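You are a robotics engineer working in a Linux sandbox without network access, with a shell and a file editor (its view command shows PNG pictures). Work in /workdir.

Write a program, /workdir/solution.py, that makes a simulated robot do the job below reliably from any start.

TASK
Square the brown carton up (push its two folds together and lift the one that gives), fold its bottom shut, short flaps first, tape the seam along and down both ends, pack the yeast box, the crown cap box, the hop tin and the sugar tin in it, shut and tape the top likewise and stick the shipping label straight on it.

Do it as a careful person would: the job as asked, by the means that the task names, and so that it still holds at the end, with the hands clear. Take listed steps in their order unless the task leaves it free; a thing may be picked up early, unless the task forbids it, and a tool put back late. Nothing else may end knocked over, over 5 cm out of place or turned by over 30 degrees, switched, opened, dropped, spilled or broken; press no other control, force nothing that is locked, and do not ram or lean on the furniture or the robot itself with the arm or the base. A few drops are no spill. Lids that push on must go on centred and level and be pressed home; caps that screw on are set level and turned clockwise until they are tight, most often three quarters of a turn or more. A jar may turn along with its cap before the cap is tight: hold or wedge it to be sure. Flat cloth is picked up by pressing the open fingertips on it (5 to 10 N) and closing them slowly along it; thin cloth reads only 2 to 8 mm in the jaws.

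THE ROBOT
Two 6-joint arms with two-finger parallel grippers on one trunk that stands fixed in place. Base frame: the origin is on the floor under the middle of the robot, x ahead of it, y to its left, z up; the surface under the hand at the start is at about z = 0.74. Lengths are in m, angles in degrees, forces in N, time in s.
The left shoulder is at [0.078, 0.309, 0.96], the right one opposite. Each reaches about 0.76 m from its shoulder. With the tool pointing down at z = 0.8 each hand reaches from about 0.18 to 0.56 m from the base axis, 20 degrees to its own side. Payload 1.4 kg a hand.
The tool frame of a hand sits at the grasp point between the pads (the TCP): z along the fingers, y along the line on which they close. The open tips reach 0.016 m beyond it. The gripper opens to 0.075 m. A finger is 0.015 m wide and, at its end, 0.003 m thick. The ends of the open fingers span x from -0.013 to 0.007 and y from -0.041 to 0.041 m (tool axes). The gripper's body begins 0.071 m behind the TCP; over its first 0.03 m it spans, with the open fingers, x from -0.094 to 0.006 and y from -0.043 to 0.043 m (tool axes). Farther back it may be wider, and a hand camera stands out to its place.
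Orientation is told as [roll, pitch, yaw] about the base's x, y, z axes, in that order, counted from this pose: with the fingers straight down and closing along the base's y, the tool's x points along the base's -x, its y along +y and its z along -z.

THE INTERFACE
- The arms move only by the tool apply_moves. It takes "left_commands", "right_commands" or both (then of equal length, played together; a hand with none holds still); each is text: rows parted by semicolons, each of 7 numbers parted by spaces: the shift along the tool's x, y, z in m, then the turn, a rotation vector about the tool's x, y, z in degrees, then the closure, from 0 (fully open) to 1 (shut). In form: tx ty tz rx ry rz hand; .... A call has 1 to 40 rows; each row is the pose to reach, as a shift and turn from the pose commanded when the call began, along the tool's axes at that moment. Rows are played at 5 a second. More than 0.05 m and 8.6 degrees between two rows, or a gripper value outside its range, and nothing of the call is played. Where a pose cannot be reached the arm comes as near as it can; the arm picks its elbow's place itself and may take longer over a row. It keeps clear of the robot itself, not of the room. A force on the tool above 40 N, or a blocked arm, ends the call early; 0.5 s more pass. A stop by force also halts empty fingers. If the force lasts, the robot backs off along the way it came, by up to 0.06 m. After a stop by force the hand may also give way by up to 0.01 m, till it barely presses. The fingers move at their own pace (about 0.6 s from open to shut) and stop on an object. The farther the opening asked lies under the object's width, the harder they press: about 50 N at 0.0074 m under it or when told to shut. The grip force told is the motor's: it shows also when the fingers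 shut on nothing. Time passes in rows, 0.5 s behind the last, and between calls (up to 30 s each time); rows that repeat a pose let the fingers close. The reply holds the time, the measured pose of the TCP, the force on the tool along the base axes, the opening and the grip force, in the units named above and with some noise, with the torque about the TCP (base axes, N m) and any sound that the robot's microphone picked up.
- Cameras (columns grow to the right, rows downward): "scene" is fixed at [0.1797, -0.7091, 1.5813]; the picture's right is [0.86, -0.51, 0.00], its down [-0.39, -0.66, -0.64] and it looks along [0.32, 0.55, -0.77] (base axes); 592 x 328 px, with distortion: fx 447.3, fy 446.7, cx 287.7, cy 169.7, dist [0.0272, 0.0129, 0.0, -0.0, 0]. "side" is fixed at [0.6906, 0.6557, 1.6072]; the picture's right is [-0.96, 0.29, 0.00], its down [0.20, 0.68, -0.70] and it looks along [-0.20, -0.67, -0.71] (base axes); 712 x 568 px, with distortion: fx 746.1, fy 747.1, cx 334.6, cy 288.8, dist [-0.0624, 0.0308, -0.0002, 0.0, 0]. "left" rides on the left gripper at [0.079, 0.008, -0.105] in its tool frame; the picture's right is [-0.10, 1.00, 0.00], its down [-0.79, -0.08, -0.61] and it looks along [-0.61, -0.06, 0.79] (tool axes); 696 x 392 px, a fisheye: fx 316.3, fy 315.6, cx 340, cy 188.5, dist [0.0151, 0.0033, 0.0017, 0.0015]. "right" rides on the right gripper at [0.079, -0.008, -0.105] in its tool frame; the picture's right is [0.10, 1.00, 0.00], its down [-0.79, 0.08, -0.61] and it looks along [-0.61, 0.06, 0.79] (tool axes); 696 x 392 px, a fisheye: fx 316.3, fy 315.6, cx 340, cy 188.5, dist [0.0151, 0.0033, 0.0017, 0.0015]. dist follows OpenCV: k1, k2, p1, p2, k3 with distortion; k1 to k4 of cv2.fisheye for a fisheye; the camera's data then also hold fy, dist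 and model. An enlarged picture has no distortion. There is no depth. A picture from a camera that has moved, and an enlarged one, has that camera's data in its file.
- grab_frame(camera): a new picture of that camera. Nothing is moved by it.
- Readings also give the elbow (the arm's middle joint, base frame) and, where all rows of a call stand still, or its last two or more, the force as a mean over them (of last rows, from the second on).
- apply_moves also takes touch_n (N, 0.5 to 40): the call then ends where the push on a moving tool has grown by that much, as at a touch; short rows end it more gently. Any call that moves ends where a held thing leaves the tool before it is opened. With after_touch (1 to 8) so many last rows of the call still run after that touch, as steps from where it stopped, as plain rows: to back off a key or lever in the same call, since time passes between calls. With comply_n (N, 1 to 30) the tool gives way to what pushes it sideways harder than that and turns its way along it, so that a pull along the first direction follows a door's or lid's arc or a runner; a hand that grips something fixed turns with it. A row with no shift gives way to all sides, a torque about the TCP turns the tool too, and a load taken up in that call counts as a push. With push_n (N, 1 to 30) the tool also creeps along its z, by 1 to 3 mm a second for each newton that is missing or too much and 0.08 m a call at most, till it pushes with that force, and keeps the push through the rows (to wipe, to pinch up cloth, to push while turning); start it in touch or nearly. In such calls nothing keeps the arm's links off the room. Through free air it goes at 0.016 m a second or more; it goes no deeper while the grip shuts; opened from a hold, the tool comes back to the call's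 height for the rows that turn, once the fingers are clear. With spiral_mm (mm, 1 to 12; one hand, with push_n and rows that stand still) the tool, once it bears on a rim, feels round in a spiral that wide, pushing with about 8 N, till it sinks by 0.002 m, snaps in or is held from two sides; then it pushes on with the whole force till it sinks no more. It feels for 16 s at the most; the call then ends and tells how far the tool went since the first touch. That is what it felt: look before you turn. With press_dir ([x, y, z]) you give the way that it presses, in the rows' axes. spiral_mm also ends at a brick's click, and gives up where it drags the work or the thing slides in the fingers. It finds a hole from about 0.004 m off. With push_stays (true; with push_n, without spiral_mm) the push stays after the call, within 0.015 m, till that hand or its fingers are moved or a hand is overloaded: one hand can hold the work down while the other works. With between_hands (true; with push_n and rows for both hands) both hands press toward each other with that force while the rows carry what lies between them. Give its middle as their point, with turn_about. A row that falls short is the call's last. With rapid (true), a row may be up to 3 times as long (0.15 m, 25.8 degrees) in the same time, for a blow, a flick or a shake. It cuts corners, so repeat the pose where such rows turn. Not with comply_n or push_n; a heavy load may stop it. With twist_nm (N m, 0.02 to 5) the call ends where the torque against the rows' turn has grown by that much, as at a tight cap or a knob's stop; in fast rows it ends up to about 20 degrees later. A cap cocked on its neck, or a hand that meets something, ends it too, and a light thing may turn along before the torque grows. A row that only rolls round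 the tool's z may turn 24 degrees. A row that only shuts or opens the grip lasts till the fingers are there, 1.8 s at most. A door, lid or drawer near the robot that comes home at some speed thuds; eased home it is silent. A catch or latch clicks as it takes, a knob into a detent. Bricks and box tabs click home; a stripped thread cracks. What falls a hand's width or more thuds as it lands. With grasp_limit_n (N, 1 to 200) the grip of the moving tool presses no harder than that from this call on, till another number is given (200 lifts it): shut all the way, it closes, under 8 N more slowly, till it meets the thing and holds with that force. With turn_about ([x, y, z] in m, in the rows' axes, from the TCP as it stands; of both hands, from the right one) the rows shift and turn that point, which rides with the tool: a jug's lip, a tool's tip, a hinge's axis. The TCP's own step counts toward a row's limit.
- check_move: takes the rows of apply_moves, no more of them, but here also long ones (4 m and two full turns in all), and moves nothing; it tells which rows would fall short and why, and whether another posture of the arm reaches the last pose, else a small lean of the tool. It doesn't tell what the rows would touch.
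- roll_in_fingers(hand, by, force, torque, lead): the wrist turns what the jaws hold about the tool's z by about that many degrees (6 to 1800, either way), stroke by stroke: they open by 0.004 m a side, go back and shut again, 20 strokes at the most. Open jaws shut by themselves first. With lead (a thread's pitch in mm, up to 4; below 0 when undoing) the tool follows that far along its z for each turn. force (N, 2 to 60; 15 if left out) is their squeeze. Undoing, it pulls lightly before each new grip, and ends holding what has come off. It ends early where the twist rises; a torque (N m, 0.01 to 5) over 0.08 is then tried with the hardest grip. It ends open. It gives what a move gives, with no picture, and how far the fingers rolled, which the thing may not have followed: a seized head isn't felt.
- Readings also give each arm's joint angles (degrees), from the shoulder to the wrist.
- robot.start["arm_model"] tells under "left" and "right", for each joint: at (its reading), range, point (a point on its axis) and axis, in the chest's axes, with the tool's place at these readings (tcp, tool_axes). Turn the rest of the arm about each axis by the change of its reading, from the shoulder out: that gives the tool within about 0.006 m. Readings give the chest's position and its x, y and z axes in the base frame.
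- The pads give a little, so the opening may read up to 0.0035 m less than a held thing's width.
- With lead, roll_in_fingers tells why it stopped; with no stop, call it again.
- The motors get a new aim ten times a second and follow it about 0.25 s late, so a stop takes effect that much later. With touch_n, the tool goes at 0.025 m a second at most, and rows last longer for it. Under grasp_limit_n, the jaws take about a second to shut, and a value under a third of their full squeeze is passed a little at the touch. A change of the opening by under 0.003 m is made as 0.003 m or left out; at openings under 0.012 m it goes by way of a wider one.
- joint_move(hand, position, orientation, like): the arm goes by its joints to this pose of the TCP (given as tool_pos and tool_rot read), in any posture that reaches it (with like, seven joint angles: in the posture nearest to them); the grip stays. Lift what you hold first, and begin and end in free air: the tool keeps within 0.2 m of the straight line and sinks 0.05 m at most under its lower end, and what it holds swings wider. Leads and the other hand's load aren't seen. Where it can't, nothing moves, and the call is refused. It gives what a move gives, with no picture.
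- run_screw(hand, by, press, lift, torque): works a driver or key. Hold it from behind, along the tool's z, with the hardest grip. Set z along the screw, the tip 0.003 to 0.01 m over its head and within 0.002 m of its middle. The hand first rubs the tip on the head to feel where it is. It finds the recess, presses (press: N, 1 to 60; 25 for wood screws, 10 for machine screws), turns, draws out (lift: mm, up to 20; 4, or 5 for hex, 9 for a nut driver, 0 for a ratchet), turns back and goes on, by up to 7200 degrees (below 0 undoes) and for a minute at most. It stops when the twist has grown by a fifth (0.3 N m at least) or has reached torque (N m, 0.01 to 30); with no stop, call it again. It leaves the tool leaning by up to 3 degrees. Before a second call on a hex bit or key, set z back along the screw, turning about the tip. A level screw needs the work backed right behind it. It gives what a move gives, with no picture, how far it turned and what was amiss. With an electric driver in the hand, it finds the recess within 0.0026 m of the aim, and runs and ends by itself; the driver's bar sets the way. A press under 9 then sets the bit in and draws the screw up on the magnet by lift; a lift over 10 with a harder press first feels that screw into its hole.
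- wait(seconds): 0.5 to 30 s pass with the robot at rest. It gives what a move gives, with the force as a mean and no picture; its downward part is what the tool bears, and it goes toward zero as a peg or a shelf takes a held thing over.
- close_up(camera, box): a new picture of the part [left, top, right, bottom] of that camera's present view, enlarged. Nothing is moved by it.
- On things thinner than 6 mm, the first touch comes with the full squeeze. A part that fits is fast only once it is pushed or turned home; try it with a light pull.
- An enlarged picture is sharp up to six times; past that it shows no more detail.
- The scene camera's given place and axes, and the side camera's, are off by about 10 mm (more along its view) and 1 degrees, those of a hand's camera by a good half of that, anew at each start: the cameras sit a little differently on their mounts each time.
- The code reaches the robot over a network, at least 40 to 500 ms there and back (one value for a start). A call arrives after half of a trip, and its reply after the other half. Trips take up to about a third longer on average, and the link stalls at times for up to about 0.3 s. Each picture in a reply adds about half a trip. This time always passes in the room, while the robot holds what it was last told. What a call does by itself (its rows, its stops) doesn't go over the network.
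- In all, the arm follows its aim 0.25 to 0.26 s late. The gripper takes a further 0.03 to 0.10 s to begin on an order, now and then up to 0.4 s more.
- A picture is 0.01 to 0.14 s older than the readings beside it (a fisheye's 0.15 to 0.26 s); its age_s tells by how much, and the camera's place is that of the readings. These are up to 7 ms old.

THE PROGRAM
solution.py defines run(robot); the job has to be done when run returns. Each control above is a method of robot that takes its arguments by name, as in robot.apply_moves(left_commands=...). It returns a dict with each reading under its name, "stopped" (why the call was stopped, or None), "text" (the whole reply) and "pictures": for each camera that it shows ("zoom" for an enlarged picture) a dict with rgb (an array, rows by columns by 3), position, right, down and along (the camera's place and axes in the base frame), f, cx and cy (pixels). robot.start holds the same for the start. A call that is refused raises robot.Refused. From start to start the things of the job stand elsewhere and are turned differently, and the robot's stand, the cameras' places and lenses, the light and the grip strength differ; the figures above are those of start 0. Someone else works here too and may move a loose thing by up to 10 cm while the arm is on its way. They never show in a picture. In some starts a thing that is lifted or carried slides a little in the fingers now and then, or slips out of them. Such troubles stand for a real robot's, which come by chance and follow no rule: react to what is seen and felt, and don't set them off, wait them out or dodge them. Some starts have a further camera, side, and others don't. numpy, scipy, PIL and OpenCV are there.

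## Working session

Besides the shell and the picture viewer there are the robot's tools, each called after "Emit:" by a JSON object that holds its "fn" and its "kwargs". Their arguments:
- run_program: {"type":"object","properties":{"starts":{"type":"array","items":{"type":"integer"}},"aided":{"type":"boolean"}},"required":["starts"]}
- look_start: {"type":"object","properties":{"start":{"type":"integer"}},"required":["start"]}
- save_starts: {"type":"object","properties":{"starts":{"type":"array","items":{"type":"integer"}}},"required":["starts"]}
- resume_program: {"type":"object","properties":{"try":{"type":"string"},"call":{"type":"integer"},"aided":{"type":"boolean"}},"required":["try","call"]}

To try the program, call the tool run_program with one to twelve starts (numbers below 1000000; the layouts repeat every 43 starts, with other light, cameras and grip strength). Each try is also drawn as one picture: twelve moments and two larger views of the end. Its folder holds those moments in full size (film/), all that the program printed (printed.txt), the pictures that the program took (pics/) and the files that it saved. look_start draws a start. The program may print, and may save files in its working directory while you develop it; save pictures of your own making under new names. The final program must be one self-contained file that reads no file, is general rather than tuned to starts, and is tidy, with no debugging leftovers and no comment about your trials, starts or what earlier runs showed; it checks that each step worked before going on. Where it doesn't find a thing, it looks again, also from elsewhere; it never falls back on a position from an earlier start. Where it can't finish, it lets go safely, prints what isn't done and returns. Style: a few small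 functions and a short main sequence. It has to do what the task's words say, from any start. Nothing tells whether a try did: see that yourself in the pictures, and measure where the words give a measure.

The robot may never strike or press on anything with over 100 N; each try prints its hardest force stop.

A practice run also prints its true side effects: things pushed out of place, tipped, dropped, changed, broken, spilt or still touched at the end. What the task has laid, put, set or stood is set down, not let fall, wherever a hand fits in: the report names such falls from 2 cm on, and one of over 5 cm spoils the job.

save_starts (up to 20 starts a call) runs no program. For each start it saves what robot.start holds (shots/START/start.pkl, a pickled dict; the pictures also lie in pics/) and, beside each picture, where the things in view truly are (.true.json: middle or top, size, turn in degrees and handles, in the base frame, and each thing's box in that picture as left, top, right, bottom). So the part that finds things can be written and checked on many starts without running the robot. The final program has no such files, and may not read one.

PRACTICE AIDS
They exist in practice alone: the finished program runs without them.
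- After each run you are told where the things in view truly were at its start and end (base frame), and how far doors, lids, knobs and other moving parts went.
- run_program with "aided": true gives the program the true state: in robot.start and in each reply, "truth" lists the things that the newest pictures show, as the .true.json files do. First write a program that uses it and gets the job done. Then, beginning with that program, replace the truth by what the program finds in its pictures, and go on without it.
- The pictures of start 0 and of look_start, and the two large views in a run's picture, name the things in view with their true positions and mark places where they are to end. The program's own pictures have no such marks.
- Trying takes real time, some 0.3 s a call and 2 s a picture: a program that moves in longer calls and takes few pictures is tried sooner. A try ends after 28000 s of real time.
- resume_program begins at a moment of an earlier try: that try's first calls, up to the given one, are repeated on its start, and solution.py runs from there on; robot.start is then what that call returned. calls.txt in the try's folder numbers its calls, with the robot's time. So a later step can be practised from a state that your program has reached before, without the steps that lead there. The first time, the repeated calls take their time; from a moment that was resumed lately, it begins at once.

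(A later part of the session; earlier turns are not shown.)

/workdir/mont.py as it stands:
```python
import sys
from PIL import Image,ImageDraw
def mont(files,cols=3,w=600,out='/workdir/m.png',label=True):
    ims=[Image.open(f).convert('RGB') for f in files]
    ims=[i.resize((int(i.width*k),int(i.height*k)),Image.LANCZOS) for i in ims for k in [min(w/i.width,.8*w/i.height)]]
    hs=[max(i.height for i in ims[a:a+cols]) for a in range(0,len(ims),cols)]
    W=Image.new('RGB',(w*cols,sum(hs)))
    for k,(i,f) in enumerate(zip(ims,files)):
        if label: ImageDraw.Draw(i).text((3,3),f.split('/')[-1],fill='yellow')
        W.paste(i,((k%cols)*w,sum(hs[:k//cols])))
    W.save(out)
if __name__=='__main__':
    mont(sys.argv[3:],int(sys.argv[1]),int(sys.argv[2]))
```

```bash
cd /workdir; ls; ls dev; cat dev/e18.py
```

```text
dev
last.sh
lg.sh
m.png
mont.py
pics
runs
shots
solution.py
start0
summ.py
aik.py
coll.py
devtools.py
dry.py
e1.py
e10.py
e11.py
e12.py
e13.py
e14.py
e15.py
e16.py
e17.py
e18.py
e2.py
e3.py
e4.py
e5.py
e6.py
e7.py
e8.py
e9.py
fit2.py
fitcoll.py
kin.py
lay.py
lay2.py
lay3.py
lib.py
mk.py
motion.py
rect.py
spheres.pkl
t0.py
tr.py
w2.py
w3.py
w4.py
w5.py
w6.py
ws.py
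def run(robot):
    B=begin(robot,STATE);L,R=B.L,B.R;SHOW[:]=['red tape gun','brown carton'];H=.189;F=T((.425,.021,.74),rot('z',169))
    def gun(s,z,phi,fs=0,fz=0): return carrying(R,F@gunpose(s,z,phi),GRIPB,F[:3,:3]@(fs,0,fz))
    def step(way,c=None,v=.04):
        B.go({R:[gun(*a) for a in way]},v=v,hold=2);G=np.linalg.inv(F)@R.pose@np.linalg.inv(GRIPB)
        t=truth(zoom('side',at(F,c),.09) if c else robot.grab_frame(camera='side')).get('red tape gun')
        log('roller',G[:3,3],'phi %.0f'%np.degrees(np.arctan2(-G[2,0],-G[0,0])),'true',t and at(np.linalg.inv(F),t['centre'])+G[:3,:3]@(.141,-.046,0))
    P=tip((.02,-.062,H),leaning(10,-42,90),(.003,0,.016))
    B.go({L:[L.pose,shifted(L.pose,(-.015,.01,.015))]},v=.05)
    B.go({L:[(F@shifted(P,(.03,-.03,.025)),0),F@shifted(P,(0,0,.015)),F@P,loaded(L,F@P,(0,0,-9))]},v=.1,hold=1);snap('side')
    step([(.05,H+.0125,55,1,-8),(.105,H+.0125,42,1,-8)],v=.06)
    B.go({L:loaded(L,F@P,(0,0,-18))})
    c=(.1,0,H-.01)
    step([(.11,H+.0125,40,0,0),(.145,H+.012,38),(.145,H-.015,38)],v=.08)
    step([(.1365,H-.015,38,-10,0)],v=.06)
    step([(.1365,H-.07,38,-10,-1)],c)
    step([(.1365,H-.07,60,-6,-1)],c)
    step([(.15,H-.07,50,0,0),(.18,H+.03,55,0,0)],v=.1)
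    B.go({L:[L.pose,shifted(L.pose,(0,.02,.04))]});snap('side')
    checkpoint('a')
    G=T((.292,-.369,.769),rot('z',60))@T((.141,-.046,0),np.eye(3))
    B.go({R:[carrying(R,g,GRIPB) for g in(F@T((0,.16,0),np.eye(3))@gunpose(.1,H+.03,55),T((.42,-.22,.95),between(G,F@gunpose(0,0,55),.5)[:3,:3]),shifted(G,(0,0,.1)),shifted(G,(0,0,.02)))]},hold=1)
    B.go({R:[carrying(R,G,GRIPB),G@GRIPB]},v=.05,hold=1)
    B.go({R:[(None,.3),(None,.3),shifted(G@GRIPB,(0,0,.1)),T((.3,-.25,.95),rot('y',-25)@R0)]})
    F=square(boxframe()@spin(90),165)
    B.go({L:[(F@tip((.14,-.03,H+.04),leaning(30,-10,180)),0)]},hold=1);snap('left')
    checkpoint('b',F=F)
```

```bash
cd /workdir/dev; cat kin.py aik.py motion.py devtools.py lib.py
```

```text
import numpy as np
from scipy.spatial.transform import Rotation as Rot
R0=np.diag([-1.,1.,-1.])
def rv(v): return Rot.from_rotvec(np.asarray(v,float)).as_matrix()
def rot(axis,deg):
    a=np.asarray({'x':(1,0,0),'y':(0,1,0),'z':(0,0,1)}[axis] if isinstance(axis,str) else axis,float)
    return rv(a/np.linalg.norm(a)*np.radians(deg))
def logr(R): return Rot.from_matrix(R).as_rotvec()
def rpy(r): return Rot.from_euler('xyz',r,degrees=True).as_matrix()@R0
def to_rpy(R):
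    import warnings
    with warnings.catch_warnings():
        warnings.simplefilter('ignore')
        return Rot.from_matrix(R@R0).as_euler('xyz',degrees=True)
def T(p,R):
    M=np.eye(4);M[:3,:3]=R;M[:3,3]=p;return M
def unit(v):
    v=np.asarray(v,float);return v/np.linalg.norm(v)
def frame(z,y):
    z=unit(z);y=np.asarray(y,float);y=unit(y-z*(y@z));return np.c_[np.cross(y,z),y,z]
J=[0,1,3,4,5,6]
def skew(a): return np.array([[0,-a[2],a[1]],[a[2],0,-a[0]],[-a[1],a[0],0]])
class Kin:
    def __init__(s,start,hand):
        m=start['arm_model'][hand];c=np.array(start['chest position'])
        s.q0=np.radians(m['at'])[J];s.lim=np.radians(m['range'])[J]
        s.pt=np.array(m['point'])[J]+c;s.ax=np.array([unit(m['axis'][j]) for j in J])
        u,_,v=np.linalg.svd(np.array(m['tool_axes']).T)
        s.T0=T(np.array(m['tcp'])+c,u@v)
        s.K=[skew(a) for a in s.ax];s.K2=[k@k for k in s.K]
    def chain(s,q):
        R=np.eye(3);t=np.zeros(3);P=[];A=[]
        for i in range(6):
            P.append(R@s.pt[i]+t);A.append(R@s.ax[i])
            d=q[i]-s.q0[i];Ri=np.eye(3)+np.sin(d)*s.K[i]+(1-np.cos(d))*s.K2[i]
            t=t+R@(s.pt[i]-Ri@s.pt[i]);R=R@Ri
        return T(R@s.T0[:3,3]+t,R@s.T0[:3,:3]),np.array(P),np.array(A)
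    def fk(s,q): return s.chain(q)[0]
    def ik(s,M,q=None,it=40):
        q=s.q0.copy() if q is None else np.array(q,float)
        for _ in range(it):
            F,P,A=s.chain(q)
            e=np.r_[M[:3,3]-F[:3,3],.2*logr(M[:3,:3]@F[:3,:3].T)]
            if e@e<1e-9:break
            Jm=np.r_[np.cross(A,F[:3,3]-P).T,.2*A.T]
            d=Jm.T@np.linalg.solve(Jm@Jm.T+1e-4*np.eye(6),e)
            q=np.clip(q+d*min(1,.5/np.abs(d).max()),s.lim[:,0],s.lim[:,1])
        return q,np.linalg.norm(e)
import numpy as np,math
from kin import *
LIM=np.array([[-148,173],[-88,118],[2,175],[-88,88],[2,178],[-118,118.]])
def ik(side,M):
    """side +1 left, -1 right -> joint angles in degrees (None if too far)"""
    x,z=M[:3,0],M[:3,2];W=M[:3,3]-.1664*z-.044*x-(.06,.3*side,.96)
    a=math.atan2(W[1],W[0]);c,s=math.cos(a),math.sin(a)
    zr,zn=z[0]*c+z[1]*s,-z[0]*s+z[1]*c;p=math.atan2(-z[2],zr)
    r,h=math.hypot(W[0],W[1])-.02-.074*math.cos(p),W[2]+.074*math.sin(p)
    k=(r*r+h*h-.264**2-.25224**2)/(2*.264*.25224)
    if abs(k)>1: return None
    e=math.acos(k);q2=math.atan2(r,h)-math.atan2(.25224*math.sin(e),.264+.25224*k);q3=e+.24017
    x0=np.array((-math.sin(p)*c,-math.sin(p)*s,-math.cos(p)))
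    q=np.degrees((-side*a,q2,q3,p-q2-q3+math.pi/2,math.acos(max(-1,min(1,-side*zn))),side*math.atan2(x0@M[:3,1],x0@x)))
    q[3]=(q[3]+180)%360-180;return q
def margin(q):
    return -99 if q is None else min((q-LIM[:,0])[[1,2,3,5]].min(),(LIM[:,1]-q)[[1,2,3,5]].min(),q[2]-25,q[4]-12,168-q[4])
if __name__=='__main__':
    from ws import K
    rng=np.random.default_rng(0)
    for h,sd in(('left',1),('right',-1)):
        for _ in range(3):
            q=rng.uniform((-40,0,40,-80,20,-110),(60,60,140,80,160,110));print(np.round(ik(sd,K[h].fk(np.radians(q)))-q,2))
import re,math
LIM=np.array([[-148,173],[-88,118],[2,175],[-88,88],[2,178],[-118,118.]])
def ik(side,M):
    """side +1 left, -1 right -> joint angles in degrees (None if too far)"""
    x,z=M[:3,0],M[:3,2];W=M[:3,3]-.1664*z-.044*x-(.06,.3*side,.96)
    a=math.atan2(W[1],W[0]);c,s=math.cos(a),math.sin(a)
    zr,zn=z[0]*c+z[1]*s,-z[0]*s+z[1]*c;p=math.atan2(-z[2],zr)
    r,h=math.hypot(W[0],W[1])-.02-.074*math.cos(p),W[2]+.074*math.sin(p)
    k=(r*r+h*h-.264**2-.25224**2)/(2*.264*.25224)
    if abs(k)>1: return None
    e=math.acos(k);q2=math.atan2(r,h)-math.atan2(.25224*math.sin(e),.264+.25224*k);q3=e+.24017
    x0=np.array((-math.sin(p)*c,-math.sin(p)*s,-math.cos(p)))
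    q=np.degrees((-side*a,q2,q3,p-q2-q3+math.pi/2,math.acos(max(-1,min(1,-side*zn))),side*math.atan2(x0@M[:3,1],x0@x)))
    q[3]=(q[3]+180)%360-180;return q
def margin(q):
    return -99 if q is None else min((q-LIM[:,0])[[1,2,3,5]].min(),(LIM[:,1]-q)[[1,2,3,5]].min(),q[2]-25,q[4]-12,168-q[4])
def between(A,B,t):
    return T(A[:3,3]+t*(B[:3,3]-A[:3,3]),A[:3,:3]@rv(t*logr(A[:3,:3].T@B[:3,:3])))
def apart(A,B):
    return np.linalg.norm(A[:3,3]-B[:3,3]),np.degrees(np.linalg.norm(logr(A[:3,:3].T@B[:3,:3])))
def shifted(M,d): return T(M[:3,3]+np.asarray(d,float),M[:3,:3])
class Hand:
    def __init__(s,start,name):
        s.name=name;s.kin=Kin(start,name);s.read(start);s.cmd=s.pose.copy();s.shut=0.
    def read(s,r):
        n=s.name
        s.pose=T(r[n+'_tool_pos'],rpy(r[n+'_tool_rot']));s.q=np.radians(r[n+'_joint angles'])[J]
        s.force=np.array(r.get(n+'_mean force',r[n+'_contact_force']));s.gap=r[n+'_finger_gap'];s.torque=np.array(r[n+'_ft_torque'])
    def joints(s,M):
        q=ik(s.side,M);return s.kin.ik(M,s.q if q is None else np.radians(q))[0]
    def line(s,A,B):
        """t -> pose on a straight way from A to B; wide turns go the way that the joints allow"""
        if apart(A,B)[1]<50: return (lambda t:between(A,B,t)),apart(A,B)
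        a,b=s.joints(A),s.joints(B);Ms=[T(between(A,B,t)[:3,3],s.kin.fk(a+t*(b-a))[:3,:3]) for t in np.linspace(0,1,9)];Ms[0],Ms[-1]=A,B
        return (lambda t:between(Ms[min(7,int(t*8))],Ms[min(7,int(t*8))+1],t*8-min(7,int(t*8)))),(apart(A,B)[0],8*max(apart(*m)[1] for m in zip(Ms,Ms[1:])))
    @property
    def side(s): return 1 if s.name=='left' else -1
class Body:
    def __init__(s,robot):
        s.robot=robot;s.L=Hand(robot.start,'left');s.R=Hand(robot.start,'right');s.t=0
    def took(s,r):
        s.L.read(r);s.R.read(r);s.t=r['time_s'];s.last=r;return r
    def play(s,tracks,**kw):
        """tracks: {hand: [(pose, closure), ...]} one entry a row"""
        n=max(len(t) for t in tracks.values())
        tracks={h:t+[t[-1]]*(n-len(t)) for h,t in tracks.items()}
        for a in range(0,n,40):
            args={}
            for h,t in tracks.items():
                inv=np.linalg.inv(h.cmd);rows=[]
                for M,c in t[a:a+40]:
                    D=inv@M;rows.append(' '.join('%.5f'%v for v in (*D[:3,3],*np.degrees(logr(D[:3,:3])),c)))
                args[h.name+'_commands']=';'.join(rows)
            r=s.took(s.robot.apply_moves(**args,**kw))
            m=re.search(r'stopped in row (\d+)',r['text'])
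            for h,t in tracks.items():
                part=t[a:a+40]
                if 'is now the measured one' in r['text'] or h.name+' hand out of reach' in r['text']: h.cmd=h.pose.copy();h.shut=part[int(m.group(1))-1 if m else -1][1]
                elif r['stopped'] and m:
                    line=[h.cmd]+[M for M,_ in part[:int(m.group(1))]]
                    c=[between(A,B,u) for A,B in list(zip(line,line[1:]))[-4:] for u in np.linspace(0,1,11)]
                    h.cmd=min(c,key=lambda M:np.dot(apart(M,h.pose),(1,.003)));h.shut=part[int(m.group(1))-1][1]
                else: h.cmd,h.shut=part[-1]
            for h in (s.L,s.R):
                if r['stopped'] and h not in tracks and 'stopped in row' in r['text']: h.cmd=h.pose.copy()
            log('play',n,kw or '',*[x for h in tracks for x in (h.name[0],h.pose[:3,3],'err',(h.pose[:3,3]-h.cmd[:3,3])*1000//1,'%.1fdeg'%apart(h.pose,h.cmd)[1],'F',h.force.round(1),'gap',h.gap,'q',np.degrees(h.q).round().astype(int))],*extra(r))
            if r['stopped']: return r['stopped']
    def go(s,ways,v=.2,w=40,hold=0,**kw):
        """ways: {hand: pose or list of poses or of (pose, closure)}; the hands pass their waypoints together"""
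        ways={h:[p if isinstance(p,tuple) else (p,None) for p in (ps if isinstance(ps,list) else [ps])] for h,ps in ways.items()}
        n=max(len(p) for p in ways.values())
        at={h:(h.cmd,h.shut) for h in ways};tracks={h:[] for h in ways}
        for i in range(n):
            to={}
            for h,p in ways.items():
                M,c=p[min(i,len(p)-1)];to[h]=(at[h][0] if M is None else M,at[h][1] if c is None else c)
            ln={h:h.line(at[h][0],to[h][0]) for h in ways}
            k=max(1,*[int(np.ceil(max(np.divide(ln[h][1],(min(v,.24)/5,min(w,42)/5)))-1e-6)) for h in ways])
            for h in ways: tracks[h]+=[(ln[h][0]((j+1)/k),to[h][1]) for j in range(k)]
            at=to
        for h in ways: tracks[h]+=[at[h]]*hold
        return s.play(tracks,**kw)
    def jump(s,h,M,like=None):
        kw={} if like is None else {'like':[float(x) for x in np.insert(np.degrees(like),2,0)]}
        s.took(s.robot.joint_move(hand=h.name,position=[float(x) for x in M[:3,3]],orientation=[float(x) for x in to_rpy(M[:3,:3])],**kw));h.cmd=M.copy()
        log('jump',h.name,h.pose[:3,3],np.degrees(h.q).round())
KP=np.array([80,80,80,12,12,12.])
def loaded(h,G,F,at=(0,0,.012)):
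    """the pose to command so that the hand stands at G while it pushes with F at the tool point `at`"""
    q=h.joints(G);M,P,A=h.kin.chain(q)
    return h.kin.fk(q+np.cross(A,M[:3,3]+M[:3,:3]@at-P)@np.asarray(F,float)/KP)
import pickle,base64,zlib,time
from PIL import Image
np.set_printoptions(precision=3,suppress=True,linewidth=200)
_log=open('log.txt','a');B=None;_t0=time.time()
def log(*a):
    _log.write(('[%d %.0fs] '%(B.robot._n-1+getattr(B,'base',0) if B else 0,B.t if B else 0))+' '.join(str(x) for x in a)+'\n');_log.flush()
def extra(r):
    return [l for l in r['text'].split('\n') if not re.match(r'(time_s|stops so far|left_|right_|chest|(left|right) joints allow|truth)',l)]
def truth(r): return {t['name']:t for t in r.get('truth',[])}
def show(r,tag=''):
    o=[]
    for n,t in truth(r).items():
        if 'now' in t and (abs(t['now'])>1 or 'wall' in n): o.append('%s %.1f'%(''.join(w[0] for w in n.split()[2:])+('' if 'wall' in n else ''),t['now']))
        elif n in SHOW: o.append('%s %s y%s t%s'%(n,t['centre'],t['yaw'],t['tilt']))
    log('  ',tag,'; '.join(sorted(o)))
_k=[0];SHOW=["brown carton"]
def snap(cam='side',box=None,tag=''):
    r=B.robot.close_up(camera=cam,box=[int(x) for x in box]) if box is not None else B.robot.grab_frame(camera=cam)
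    p=r['pictures']['zoom' if box is not None else cam]
    _k[0]+=1;n='s%02d_%s%s'%(_k[0],cam,tag);Image.fromarray(p['rgb']).save(n+'.png');show(r,n)
    pickle.dump((p,r.get('truth'),B.L.q,B.R.q,B.L.pose,B.R.pose),open(n+'.pkl','wb'))
    return r
def zoom(cam,c,rad,tag=''):
    p=B.cams[cam];d=np.asarray(c)-p['position'];z=d@p['along']
    u=p['cx']+p['f']*(d@p['right'])/z;v=p['cy']+p['f']*(d@p['down'])/z;k=p['f']*rad/z
    H,W=p['shape'][:2]
    return snap(cam,[max(0,u-k),max(0,v-k*H/W),min(W,u+k),min(H,v+k*H/W)],tag)
def checkpoint(name,**kw):
    B.took(B.robot.wait(seconds=.5));B.__dict__.update(kw)
    d={k:v for k,v in B.__dict__.items() if k not in('robot','last','L','R')};d.update(kw);d['base']=B.robot._n-1+getattr(B,'base',0)
    hs=[dict(h.__dict__,kin=h.kin.__dict__) for h in(B.L,B.R)]
    pickle.dump((d,hs),open('ck_%s.pkl'%name,'wb'));log('CHECKPOINT',name)
def begin(robot,state=None):
    global B
    if state is None:
        B=Body(robot);B.cams={k:dict({a:b for a,b in p.items() if a!='rgb'},shape=p['rgb'].shape) for k,p in robot.start['pictures'].items()}
    else:
        d,hs=pickle.loads(zlib.decompress(base64.b64decode(state)))
        B=Body.__new__(Body);B.__dict__.update(d);B.robot=robot
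        for n,x in zip('LR',hs):
            h=Hand.__new__(Hand);h.__dict__.update(x);h.kin=Kin.__new__(Kin);h.kin.__dict__.update(x['kin']);setattr(B,n,h)
        old=[h.pose[:3,3] for h in(B.L,B.R)];B.took(robot.start if 'left_tool_pos' in robot.start and robot.start['time_s'] else robot.wait(seconds=.5));log('RESUMED',*[x for h,o in zip((B.L,B.R),old) for x in((h.pose[:3,3]-o)*1000,h.gap)])
    return B
CAM={'left':(np.array([.079,.008,-.105]),np.array([[-.10,1,0],[-.79,-.08,-.61],[-.61,-.06,.79]]).T),'right':(np.array([.079,-.008,-.105]),np.array([[.10,1,0],[-.79,.08,-.61],[-.61,.06,.79]]).T)}
def proj(p,X):
    d=np.atleast_2d(X)-p['position'];x,y,z=d@p['right'],d@p['down'],d@p['along'];k=p.get('dist',[0]*5)
    if p.get('model')=='fisheye':
        r=np.hypot(x,y)+1e-12;t=np.arctan2(r,z);s=t*(1+k[0]*t**2+k[1]*t**4+k[2]*t**6+k[3]*t**8)/r
    else:
        r2=(x*x+y*y)/z**2;s=(1+k[0]*r2+k[1]*r2**2)/z
    return np.c_[p['cx']+p['f']*s*x,p['cy']+p.get('fy',p['f'])*s*y]
def hzoom(h,c,rad,tag=''):
    p=snap(h.name)['pictures'][h.name];u,v=proj(p,c)[0];k=p['f']*rad/np.linalg.norm(np.array(c)-p['position']);H,W=p['rgb'].shape[:2]
    return snap(h.name,[max(0,u-k),max(0,v-k*H/W),min(W,u+k),min(H,v+k*H/W)],'z'+tag)
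def tip(p,M,o=(0,0,.016)): return T(np.array(p)-M@o,M)
def where(h,o=(0,0,.016)): return h.pose[:3,3]+h.pose[:3,:3]@o
def carton(cam='scene'):
    """true frame of the flat carton: origin under the middle of the front wall, x to the top flaps, y to fold A"""
    t=truth(snap(cam))['brown carton'];return T((*t['centre'][:2],.74),rot('z',t['yaw']+90))
def at(F,p): return F[:3,:3]@np.asarray(p,float)+F[:3,3]
def clear(Ms,grip,pts,gap):
    """raise each pose till the held thing's points are gap above the table"""
    return [shifted(M,(0,0,max(0,.74+gap-min(at(M@np.linalg.inv(grip),p)[2] for p in pts)))) for M in Ms]
FLAT=[(x,y,0) for x in(-.1355,.1355) for y in(.12,-.29)]
def boxframe(cam='side'):
    """true frame of the upright box: origin on the table under its middle, y along the long walls"""
    t={}
    for c in(cam,'scene','left','right'):
        t.update(truth(snap(c) if c==cam else B.robot.grab_frame(camera=c)))
        if 'brown carton inside' in t: break
    i=t['brown carton inside'];F=T((*i['top'][:2],.74),rot('z',i['yaw']+90));log('box',F[:3,3],i['yaw']+90);return F
def gunpose(s,z,phi):
    c,n=np.cos(np.radians(phi)),np.sin(np.radians(phi))
    return T((s,0,z),np.array([(-c,0,-n),(-n,0,c),(0,1,0)]).T)
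COM=np.array((-.11,.04,0))
def carrying(h,G,grip,F=(0,0,0),W=4.):
    """command that brings the held gun to G while its roller pushes with F"""
    M=G@grip;q=h.joints(M);_,P,A=h.kin.chain(q)
    return h.kin.fk(q+(np.cross(A,at(G,COM)-P)@(0,0,W)+np.cross(A,G[:3,3]-P)@np.asarray(F,float))/KP)
def presser(F,sg,a,half,z,r=.062,lean=32):
    c,s=np.cos(np.radians(a)),np.sin(np.radians(a));n=np.array((0,sg*c,s))
    return F@tip(np.array((0,sg*(half-r*s),z+r*c))+.008*n,rot('x',-lean*sg)@rot('z',-90*sg)@R0,(-.003,0,.010)),F[:3,:3]@n
def spin(deg): return T((0,0,0),rot('z',deg))
def square(F,near):
    """the box frame, turned by half a turn if that brings its heading nearer"""
    return F if F[:3,0]@rot('z',near)[:,0]>0 else F@spin(180)
GRIPB=T((-.188,.029,-.004),rot('y',-15)@rot('z',180)@R0)
def leaning(lx,ly,yaw=0):
    "the hand stands off its tips by lx degrees along x and ly along y; the jaws close along y turned by yaw"
    return frame(-unit((np.tan(np.radians(lx)),np.tan(np.radians(ly)),1)),rot('z',yaw)@(0,1,0))
def ease(h,Ms): return min(margin(ik(h.side,M)) for M in Ms)
def turn_box(F,F1,z,lift=.02):
    "F: x along the seam"
    opts=[]
    for h in(B.L,B.R):
      for G in(F1,F1@spin(180)):
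        for sg in(1,-1):
          for yaw in(0,180):
            for lean in range(-40,41,10):
                P=tip((.02*np.sign(lean),sg*.085,z),leaning(lean,0,yaw));Fs=[shifted(between(F,G,t),(0,0,lift)) for t in np.linspace(0,1,5)]
                opts.append((ease(h,[f@P for f in Fs]+[shifted(f@P,(0,0,.02)) for f in(Fs[0],Fs[-1])]),h,P,Fs,G,(h.name,sg,yaw,lean)))
    m,h,P,Fs,G,tag=max(opts,key=lambda o:o[0]);log('turn',m,tag)
    B.go({h:[(shifted(F@P,(0,0,.045)),.4),F@P]});B.go({h:(None,1)},hold=2)
    B.go({h:[f@P for f in Fs]+[G@P]},v=.1,w=30,hold=1)
    B.go({h:[(None,.4),(None,.4),shifted(h.cmd,(0,0,.04))]})
```

Emit:
{"fn": "resume_program", "kwargs": {"try": "040_start12", "call": 168, "aided": true}}

```text
start 12: the program ran to its end; ended at 446 s after 27 calls; force stops 0; side effects: none; picture: runs/041_start12/film.png
truly, at the start (base frame, m): brown carton middle [0.48, 0.075, 0.742], turned -90.0 degrees; yeast box middle [0.378, 0.305, 0.755], turned -171.0 degrees; brown carton inside top [0.435, 0.075, 0.828], turned -90.0 degrees; crown cap box middle [0.385, 0.469, 0.76], turned -155.0 degrees; hop tin middle [0.682, 0.282, 0.76], turned -85.0 degrees; sugar tin middle [0.568, 0.294, 0.759], turned 86.0 degrees; shipping label middle [0.665, -0.28, 0.815], turned -90.0 degrees; brown carton back bottom flap middle [0.386, -0.095, 0.752], turned to 0.0 degrees (shut 90.0, open 0.0); brown carton right bottom flap middle [0.39, -0.13, 0.745], turned to -0.0 degrees (shut 90.0, open 0.0); brown carton front bottom flap middle [0.386, 0.075, 0.742], turned to 0.0 degrees (shut 90.0, open 0.0); brown carton left bottom flap middle [0.39, 0.11, 0.749], turned to 0.0 degrees (shut 90.0, open 0.0); brown carton back wall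 middle [0.48, -0.095, 0.752], turned to 178.0 degrees (shut 90.0, open 0.0); brown carton left wall middle [0.48, 0.11, 0.749], turned to 2.0 degrees (shut 90.0, open 0.0); brown carton right wall middle [0.48, -0.13, 0.745], turned to 2.0 degrees (shut 90.0, open 0.0); brown carton back top flap middle [0.574, -0.095, 0.752], turned to 0.0 degrees (shut 90.0, open 0.0); brown carton left top flap middle [0.57, 0.11, 0.749], turned to 0.0 degrees (shut 90.0, open 0.0)
truly, at the end (base frame, m): brown carton middle [0.424, -0.064, 0.876], turned -8.0 degrees; yeast box middle [0.378, 0.305, 0.755], turned -171.0 degrees; brown carton inside top [0.436, 0.022, 0.921], turned -8.0 degrees; crown cap box middle [0.385, 0.469, 0.76], turned -155.0 degrees; hop tin middle [0.682, 0.282, 0.76], turned -85.0 degrees; sugar tin middle [0.568, 0.294, 0.759], turned 86.0 degrees; shipping label middle [0.665, -0.28, 0.815], turned -90.0 degrees; brown carton left bottom flap middle [0.361, 0.03, 0.922], turned to 91.1 degrees (shut 90.0, open 0.0); brown carton left wall middle [0.318, 0.037, 0.876], turned to 87.8 degrees (shut 90.0, open 0.0); brown carton back bottom flap middle [0.448, 0.064, 0.927], turned to 90.3 degrees (shut 90.0, open 0.0); brown carton front bottom flap middle [0.43, -0.022, 0.927], turned to 90.2 degrees (shut 90.0, open 0.0); brown carton back wall middle [0.454, 0.107, 0.876], turned to 92.2 degrees (shut 90.0, open 0.0); red tape gun middle [0.291, -0.371, 0.769], turned 62.0 degrees; brown carton left top flap middle [0.318, 0.037, 0.787], turned to 0.2 degrees (shut 90.0, open 0.0); brown carton right bottom flap middle [0.517, 0.012, 0.922], turned to 91.9 degrees (shut 90.0, open 0.0); brown carton back top flap middle [0.453, 0.104, 0.783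], turned to 3.6 degrees (shut 90.0, open 0.0)
truly, parts that move: brown carton back bottom flap turns from 90 (shut) to 0 (open) degrees: 0 at the start, 0 to 90.3 on the way, 90.3 at the end; brown carton right bottom flap turns from 90 (shut) to 0 (open) degrees: -0 at the start, -0 to 91.9 on the way, 91.9 at the end; brown carton front bottom flap turns from 90 (shut) to 0 (open) degrees: 0 at the start, 0 to 90.3 on the way, 90.2 at the end; brown carton left bottom flap turns from 90 (shut) to 0 (open) degrees: 0 at the start, 0 to 91.1 on the way, 91.1 at the end; brown carton back wall turns from 90 (shut) to 0 (open) degrees: 178 at the start, 92.2 to 178 on the way, 92.2 at the end; brown carton left wall turns from 90 (shut) to 0 (open) degrees: 2 at the start, 2 to 87.8 on the way, 87.8 at the end; brown carton right wall turns from 90 (shut) to 0 (open) degrees: 2 at the start, 2 to 87.8 on the way, 87.8 at the end; brown carton back top flap turns from 90 (shut) to 0 (open) degrees: 0 at the start, 0 to 3.6 on the way, 3.6 at the end
```

```bash
cd /workdir; cat lg.sh last.sh; ./lg.sh | tail -40; ./last.sh 3 500
```

```text
#!/bin/bash
# newest run's log without joint angles
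d=$(ls -dt /workdir/runs/*/ | head -1); sed 's/ q \[[^]]*\]//g; s/brown carton //; s/  */ /g; s/\[ /[/g' $d/log.txt | cut -c1-${1:-260}
#!/bin/bash
# usage: last.sh cols width [glob] : montage of the newest run's snaps
d=$(ls -dt /workdir/runs/*/ | head -1); rm -f /workdir/m.png
python3 /workdir/mont.py ${1:-3} ${2:-500} $(ls $d${3:-s[0-9]*}.png); echo $d
[168 385s] RESUMED [0. 0. 0.] 0.0417 [-0.2 -0.2 0. ] 0.0219
[169 388s] play 11 l [0.326 0.052 0.956] err [2. -1. -1.] 0.2deg F [4.2 -5.7 0.9] gap 0.0414
[170 393s] play 20 l [0.415 0.096 0.946] err [14. -14. 35.] 7.2deg F [5.1 1.4 13.8] gap 0.0747
[171 393s] s01_side bbf 90.3; [0.409, -0.064, 0.876] y-11.0 t90; btf 3.0; bw 92.3; fbf 90.2; lbf 91.1; lw 87.7; rbf 91.9; red tape gun [0.486, 0.012, 1.087] y-19.0 t89; rw 87.7
[172 399s] play 25 r [0.206 0.068 1.09 ] err [11. 3. 38.] 8.3deg F [1.8 0.1 4.4] gap 0.0219 heard: rip, rip, rip, rip
[173 399s] roller [0.104 -0.001 0.202] phi 42 true [0.1 0.002 0.2 ]
[174 400s] play 1 l [0.416 0.099 0.944] err [33. -28. 61.] 14.4deg F [0.6 -0.4 20. ] gap 0.0747
[175 404s] play 12 r [0.156 0.076 1.051] err [-2. -5. -32.] 5.8deg F [-0.2 -0.2 -1.2] gap 0.0219 heard: rip
[176 404s] roller [0.145 0.001 0.172] phi 38 true [0.145 0.004 0.166]
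[177 406s] play 7 r [0.174 0.069 1.049] err [-32. 15. -33.] 11.7deg F [-7. 1.2 -3.7] gap 0.0219
[178 406s] roller [0.122 0.014 0.174] phi 37 true [0.126 0.014 0.168]
[179 409s] play 11 r [0.172 0.069 0.993] err [-33. 14. -25.] 11.3deg F [-6. 1.3 -2.6] gap 0.0219 heard: rip
[180 409s] s02_side bbf 90.3; [0.424, -0.064, 0.876] y-8.0 t90; btf 3.5; bw 92.2; fbf 90.2; lbf 91.1; lw 87.8; rbf 91.9; red tape gun [0.216, 0.053, 0.973] y-16.0 t86; rw 87.8
[180 409s] roller [0.124 0.014 0.118] phi 36 true [0.125 0.015 0.112]
[181 413s] play 12 r [0.225 0.067 1.048] err [-32. 10. -29.] 9.9deg F [-6.4 -0.2 -4.5] gap 0.0219
[182 413s] s03_side bbf 90.3; [0.424, -0.064, 0.876] y-8.0 t90; btf 3.6; bw 92.2; fbf 90.2; lbf 91.1; lw 87.8; rbf 91.9; red tape gun [0.262, 0.055, 1.012] y-11.0 t89; rw 87.8
[182 413s] roller [0.127 -0.011 0.135] phi 57 true [0.128 -0.008 0.129]
[183 417s] play 12 r [0.165 0.075 1.122] err [-4. -3. -42.] 7.3deg F [0.8 -1.1 -6.7] gap 0.0219
[184 417s] roller [0.181 0.003 0.212] phi 55 true [0.179 0.007 0.206]
[185 419s] play 4 l [0.42 0.117 0.982] err [0. 1. -3.] 0.4deg F [0.2 -1.1 -1.4] gap 0.075
[186 419s] s04_side bbf 90.3; [0.424, -0.064, 0.876] y-8.0 t90; btf 3.6; bw 92.2; fbf 90.2; lbf 91.1; lw 87.8; rbf 91.9; red tape gun [0.206, 0.059, 1.088] y-17.0 t86; rw 87.8
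[187 420s] CHECKPOINT a
[188 429s] play 50 r [0.276 -0.257 1.012] err [-5. -8. -15.] 4.5deg F [-0.6 1.7 -2.8] gap 0.0219 heard: snap
[189 432s] play 50 r [0.284 -0.422 0.786] err [-5. -10. -7.] 3.2deg F [0.2 -1.1 -0.3] gap 0.0219
[190 434s] play 6 r [0.285 -0.422 0.766] err [2. -4. 1.] 0.9deg F [-0.3 1.1 1. ] gap 0.0219
[191 440s] play 22 r [0.298 -0.251 0.948] err [-3. -2. -3.] 0.7deg F [2.2 0.4 1. ] gap 0.0528
[192 440s] s05_side bbf 90.3; [0.424, -0.064, 0.876] y-8.0 t90; btf 3.6; bw 92.2; fbf 90.2; lbf 91.1; lw 87.8; rbf 91.9; red tape gun [0.291, -0.371, 0.769] y62.0 t0; rw 87.8
[192 440s] box [0.436 0.022 0.74 ] 82.0
[193 444s] play 13 l [0.294 0.075 0.982] err [-1. 0. -1.] 0.5deg F [1.6 -0.4 1. ] gap 0.075
[194 444s] s06_left bbf 90.3; [0.424, -0.064, 0.876] y-8.0 t90; btf 3.6; bw 92.2; fbf 90.2; lbf 91.1; lw 87.8; rbf 91.9; red tape gun [0.291, -0.371, 0.769] y62.0 t0
[195 445s] CHECKPOINT b
/workdir/runs/041_start12/
```

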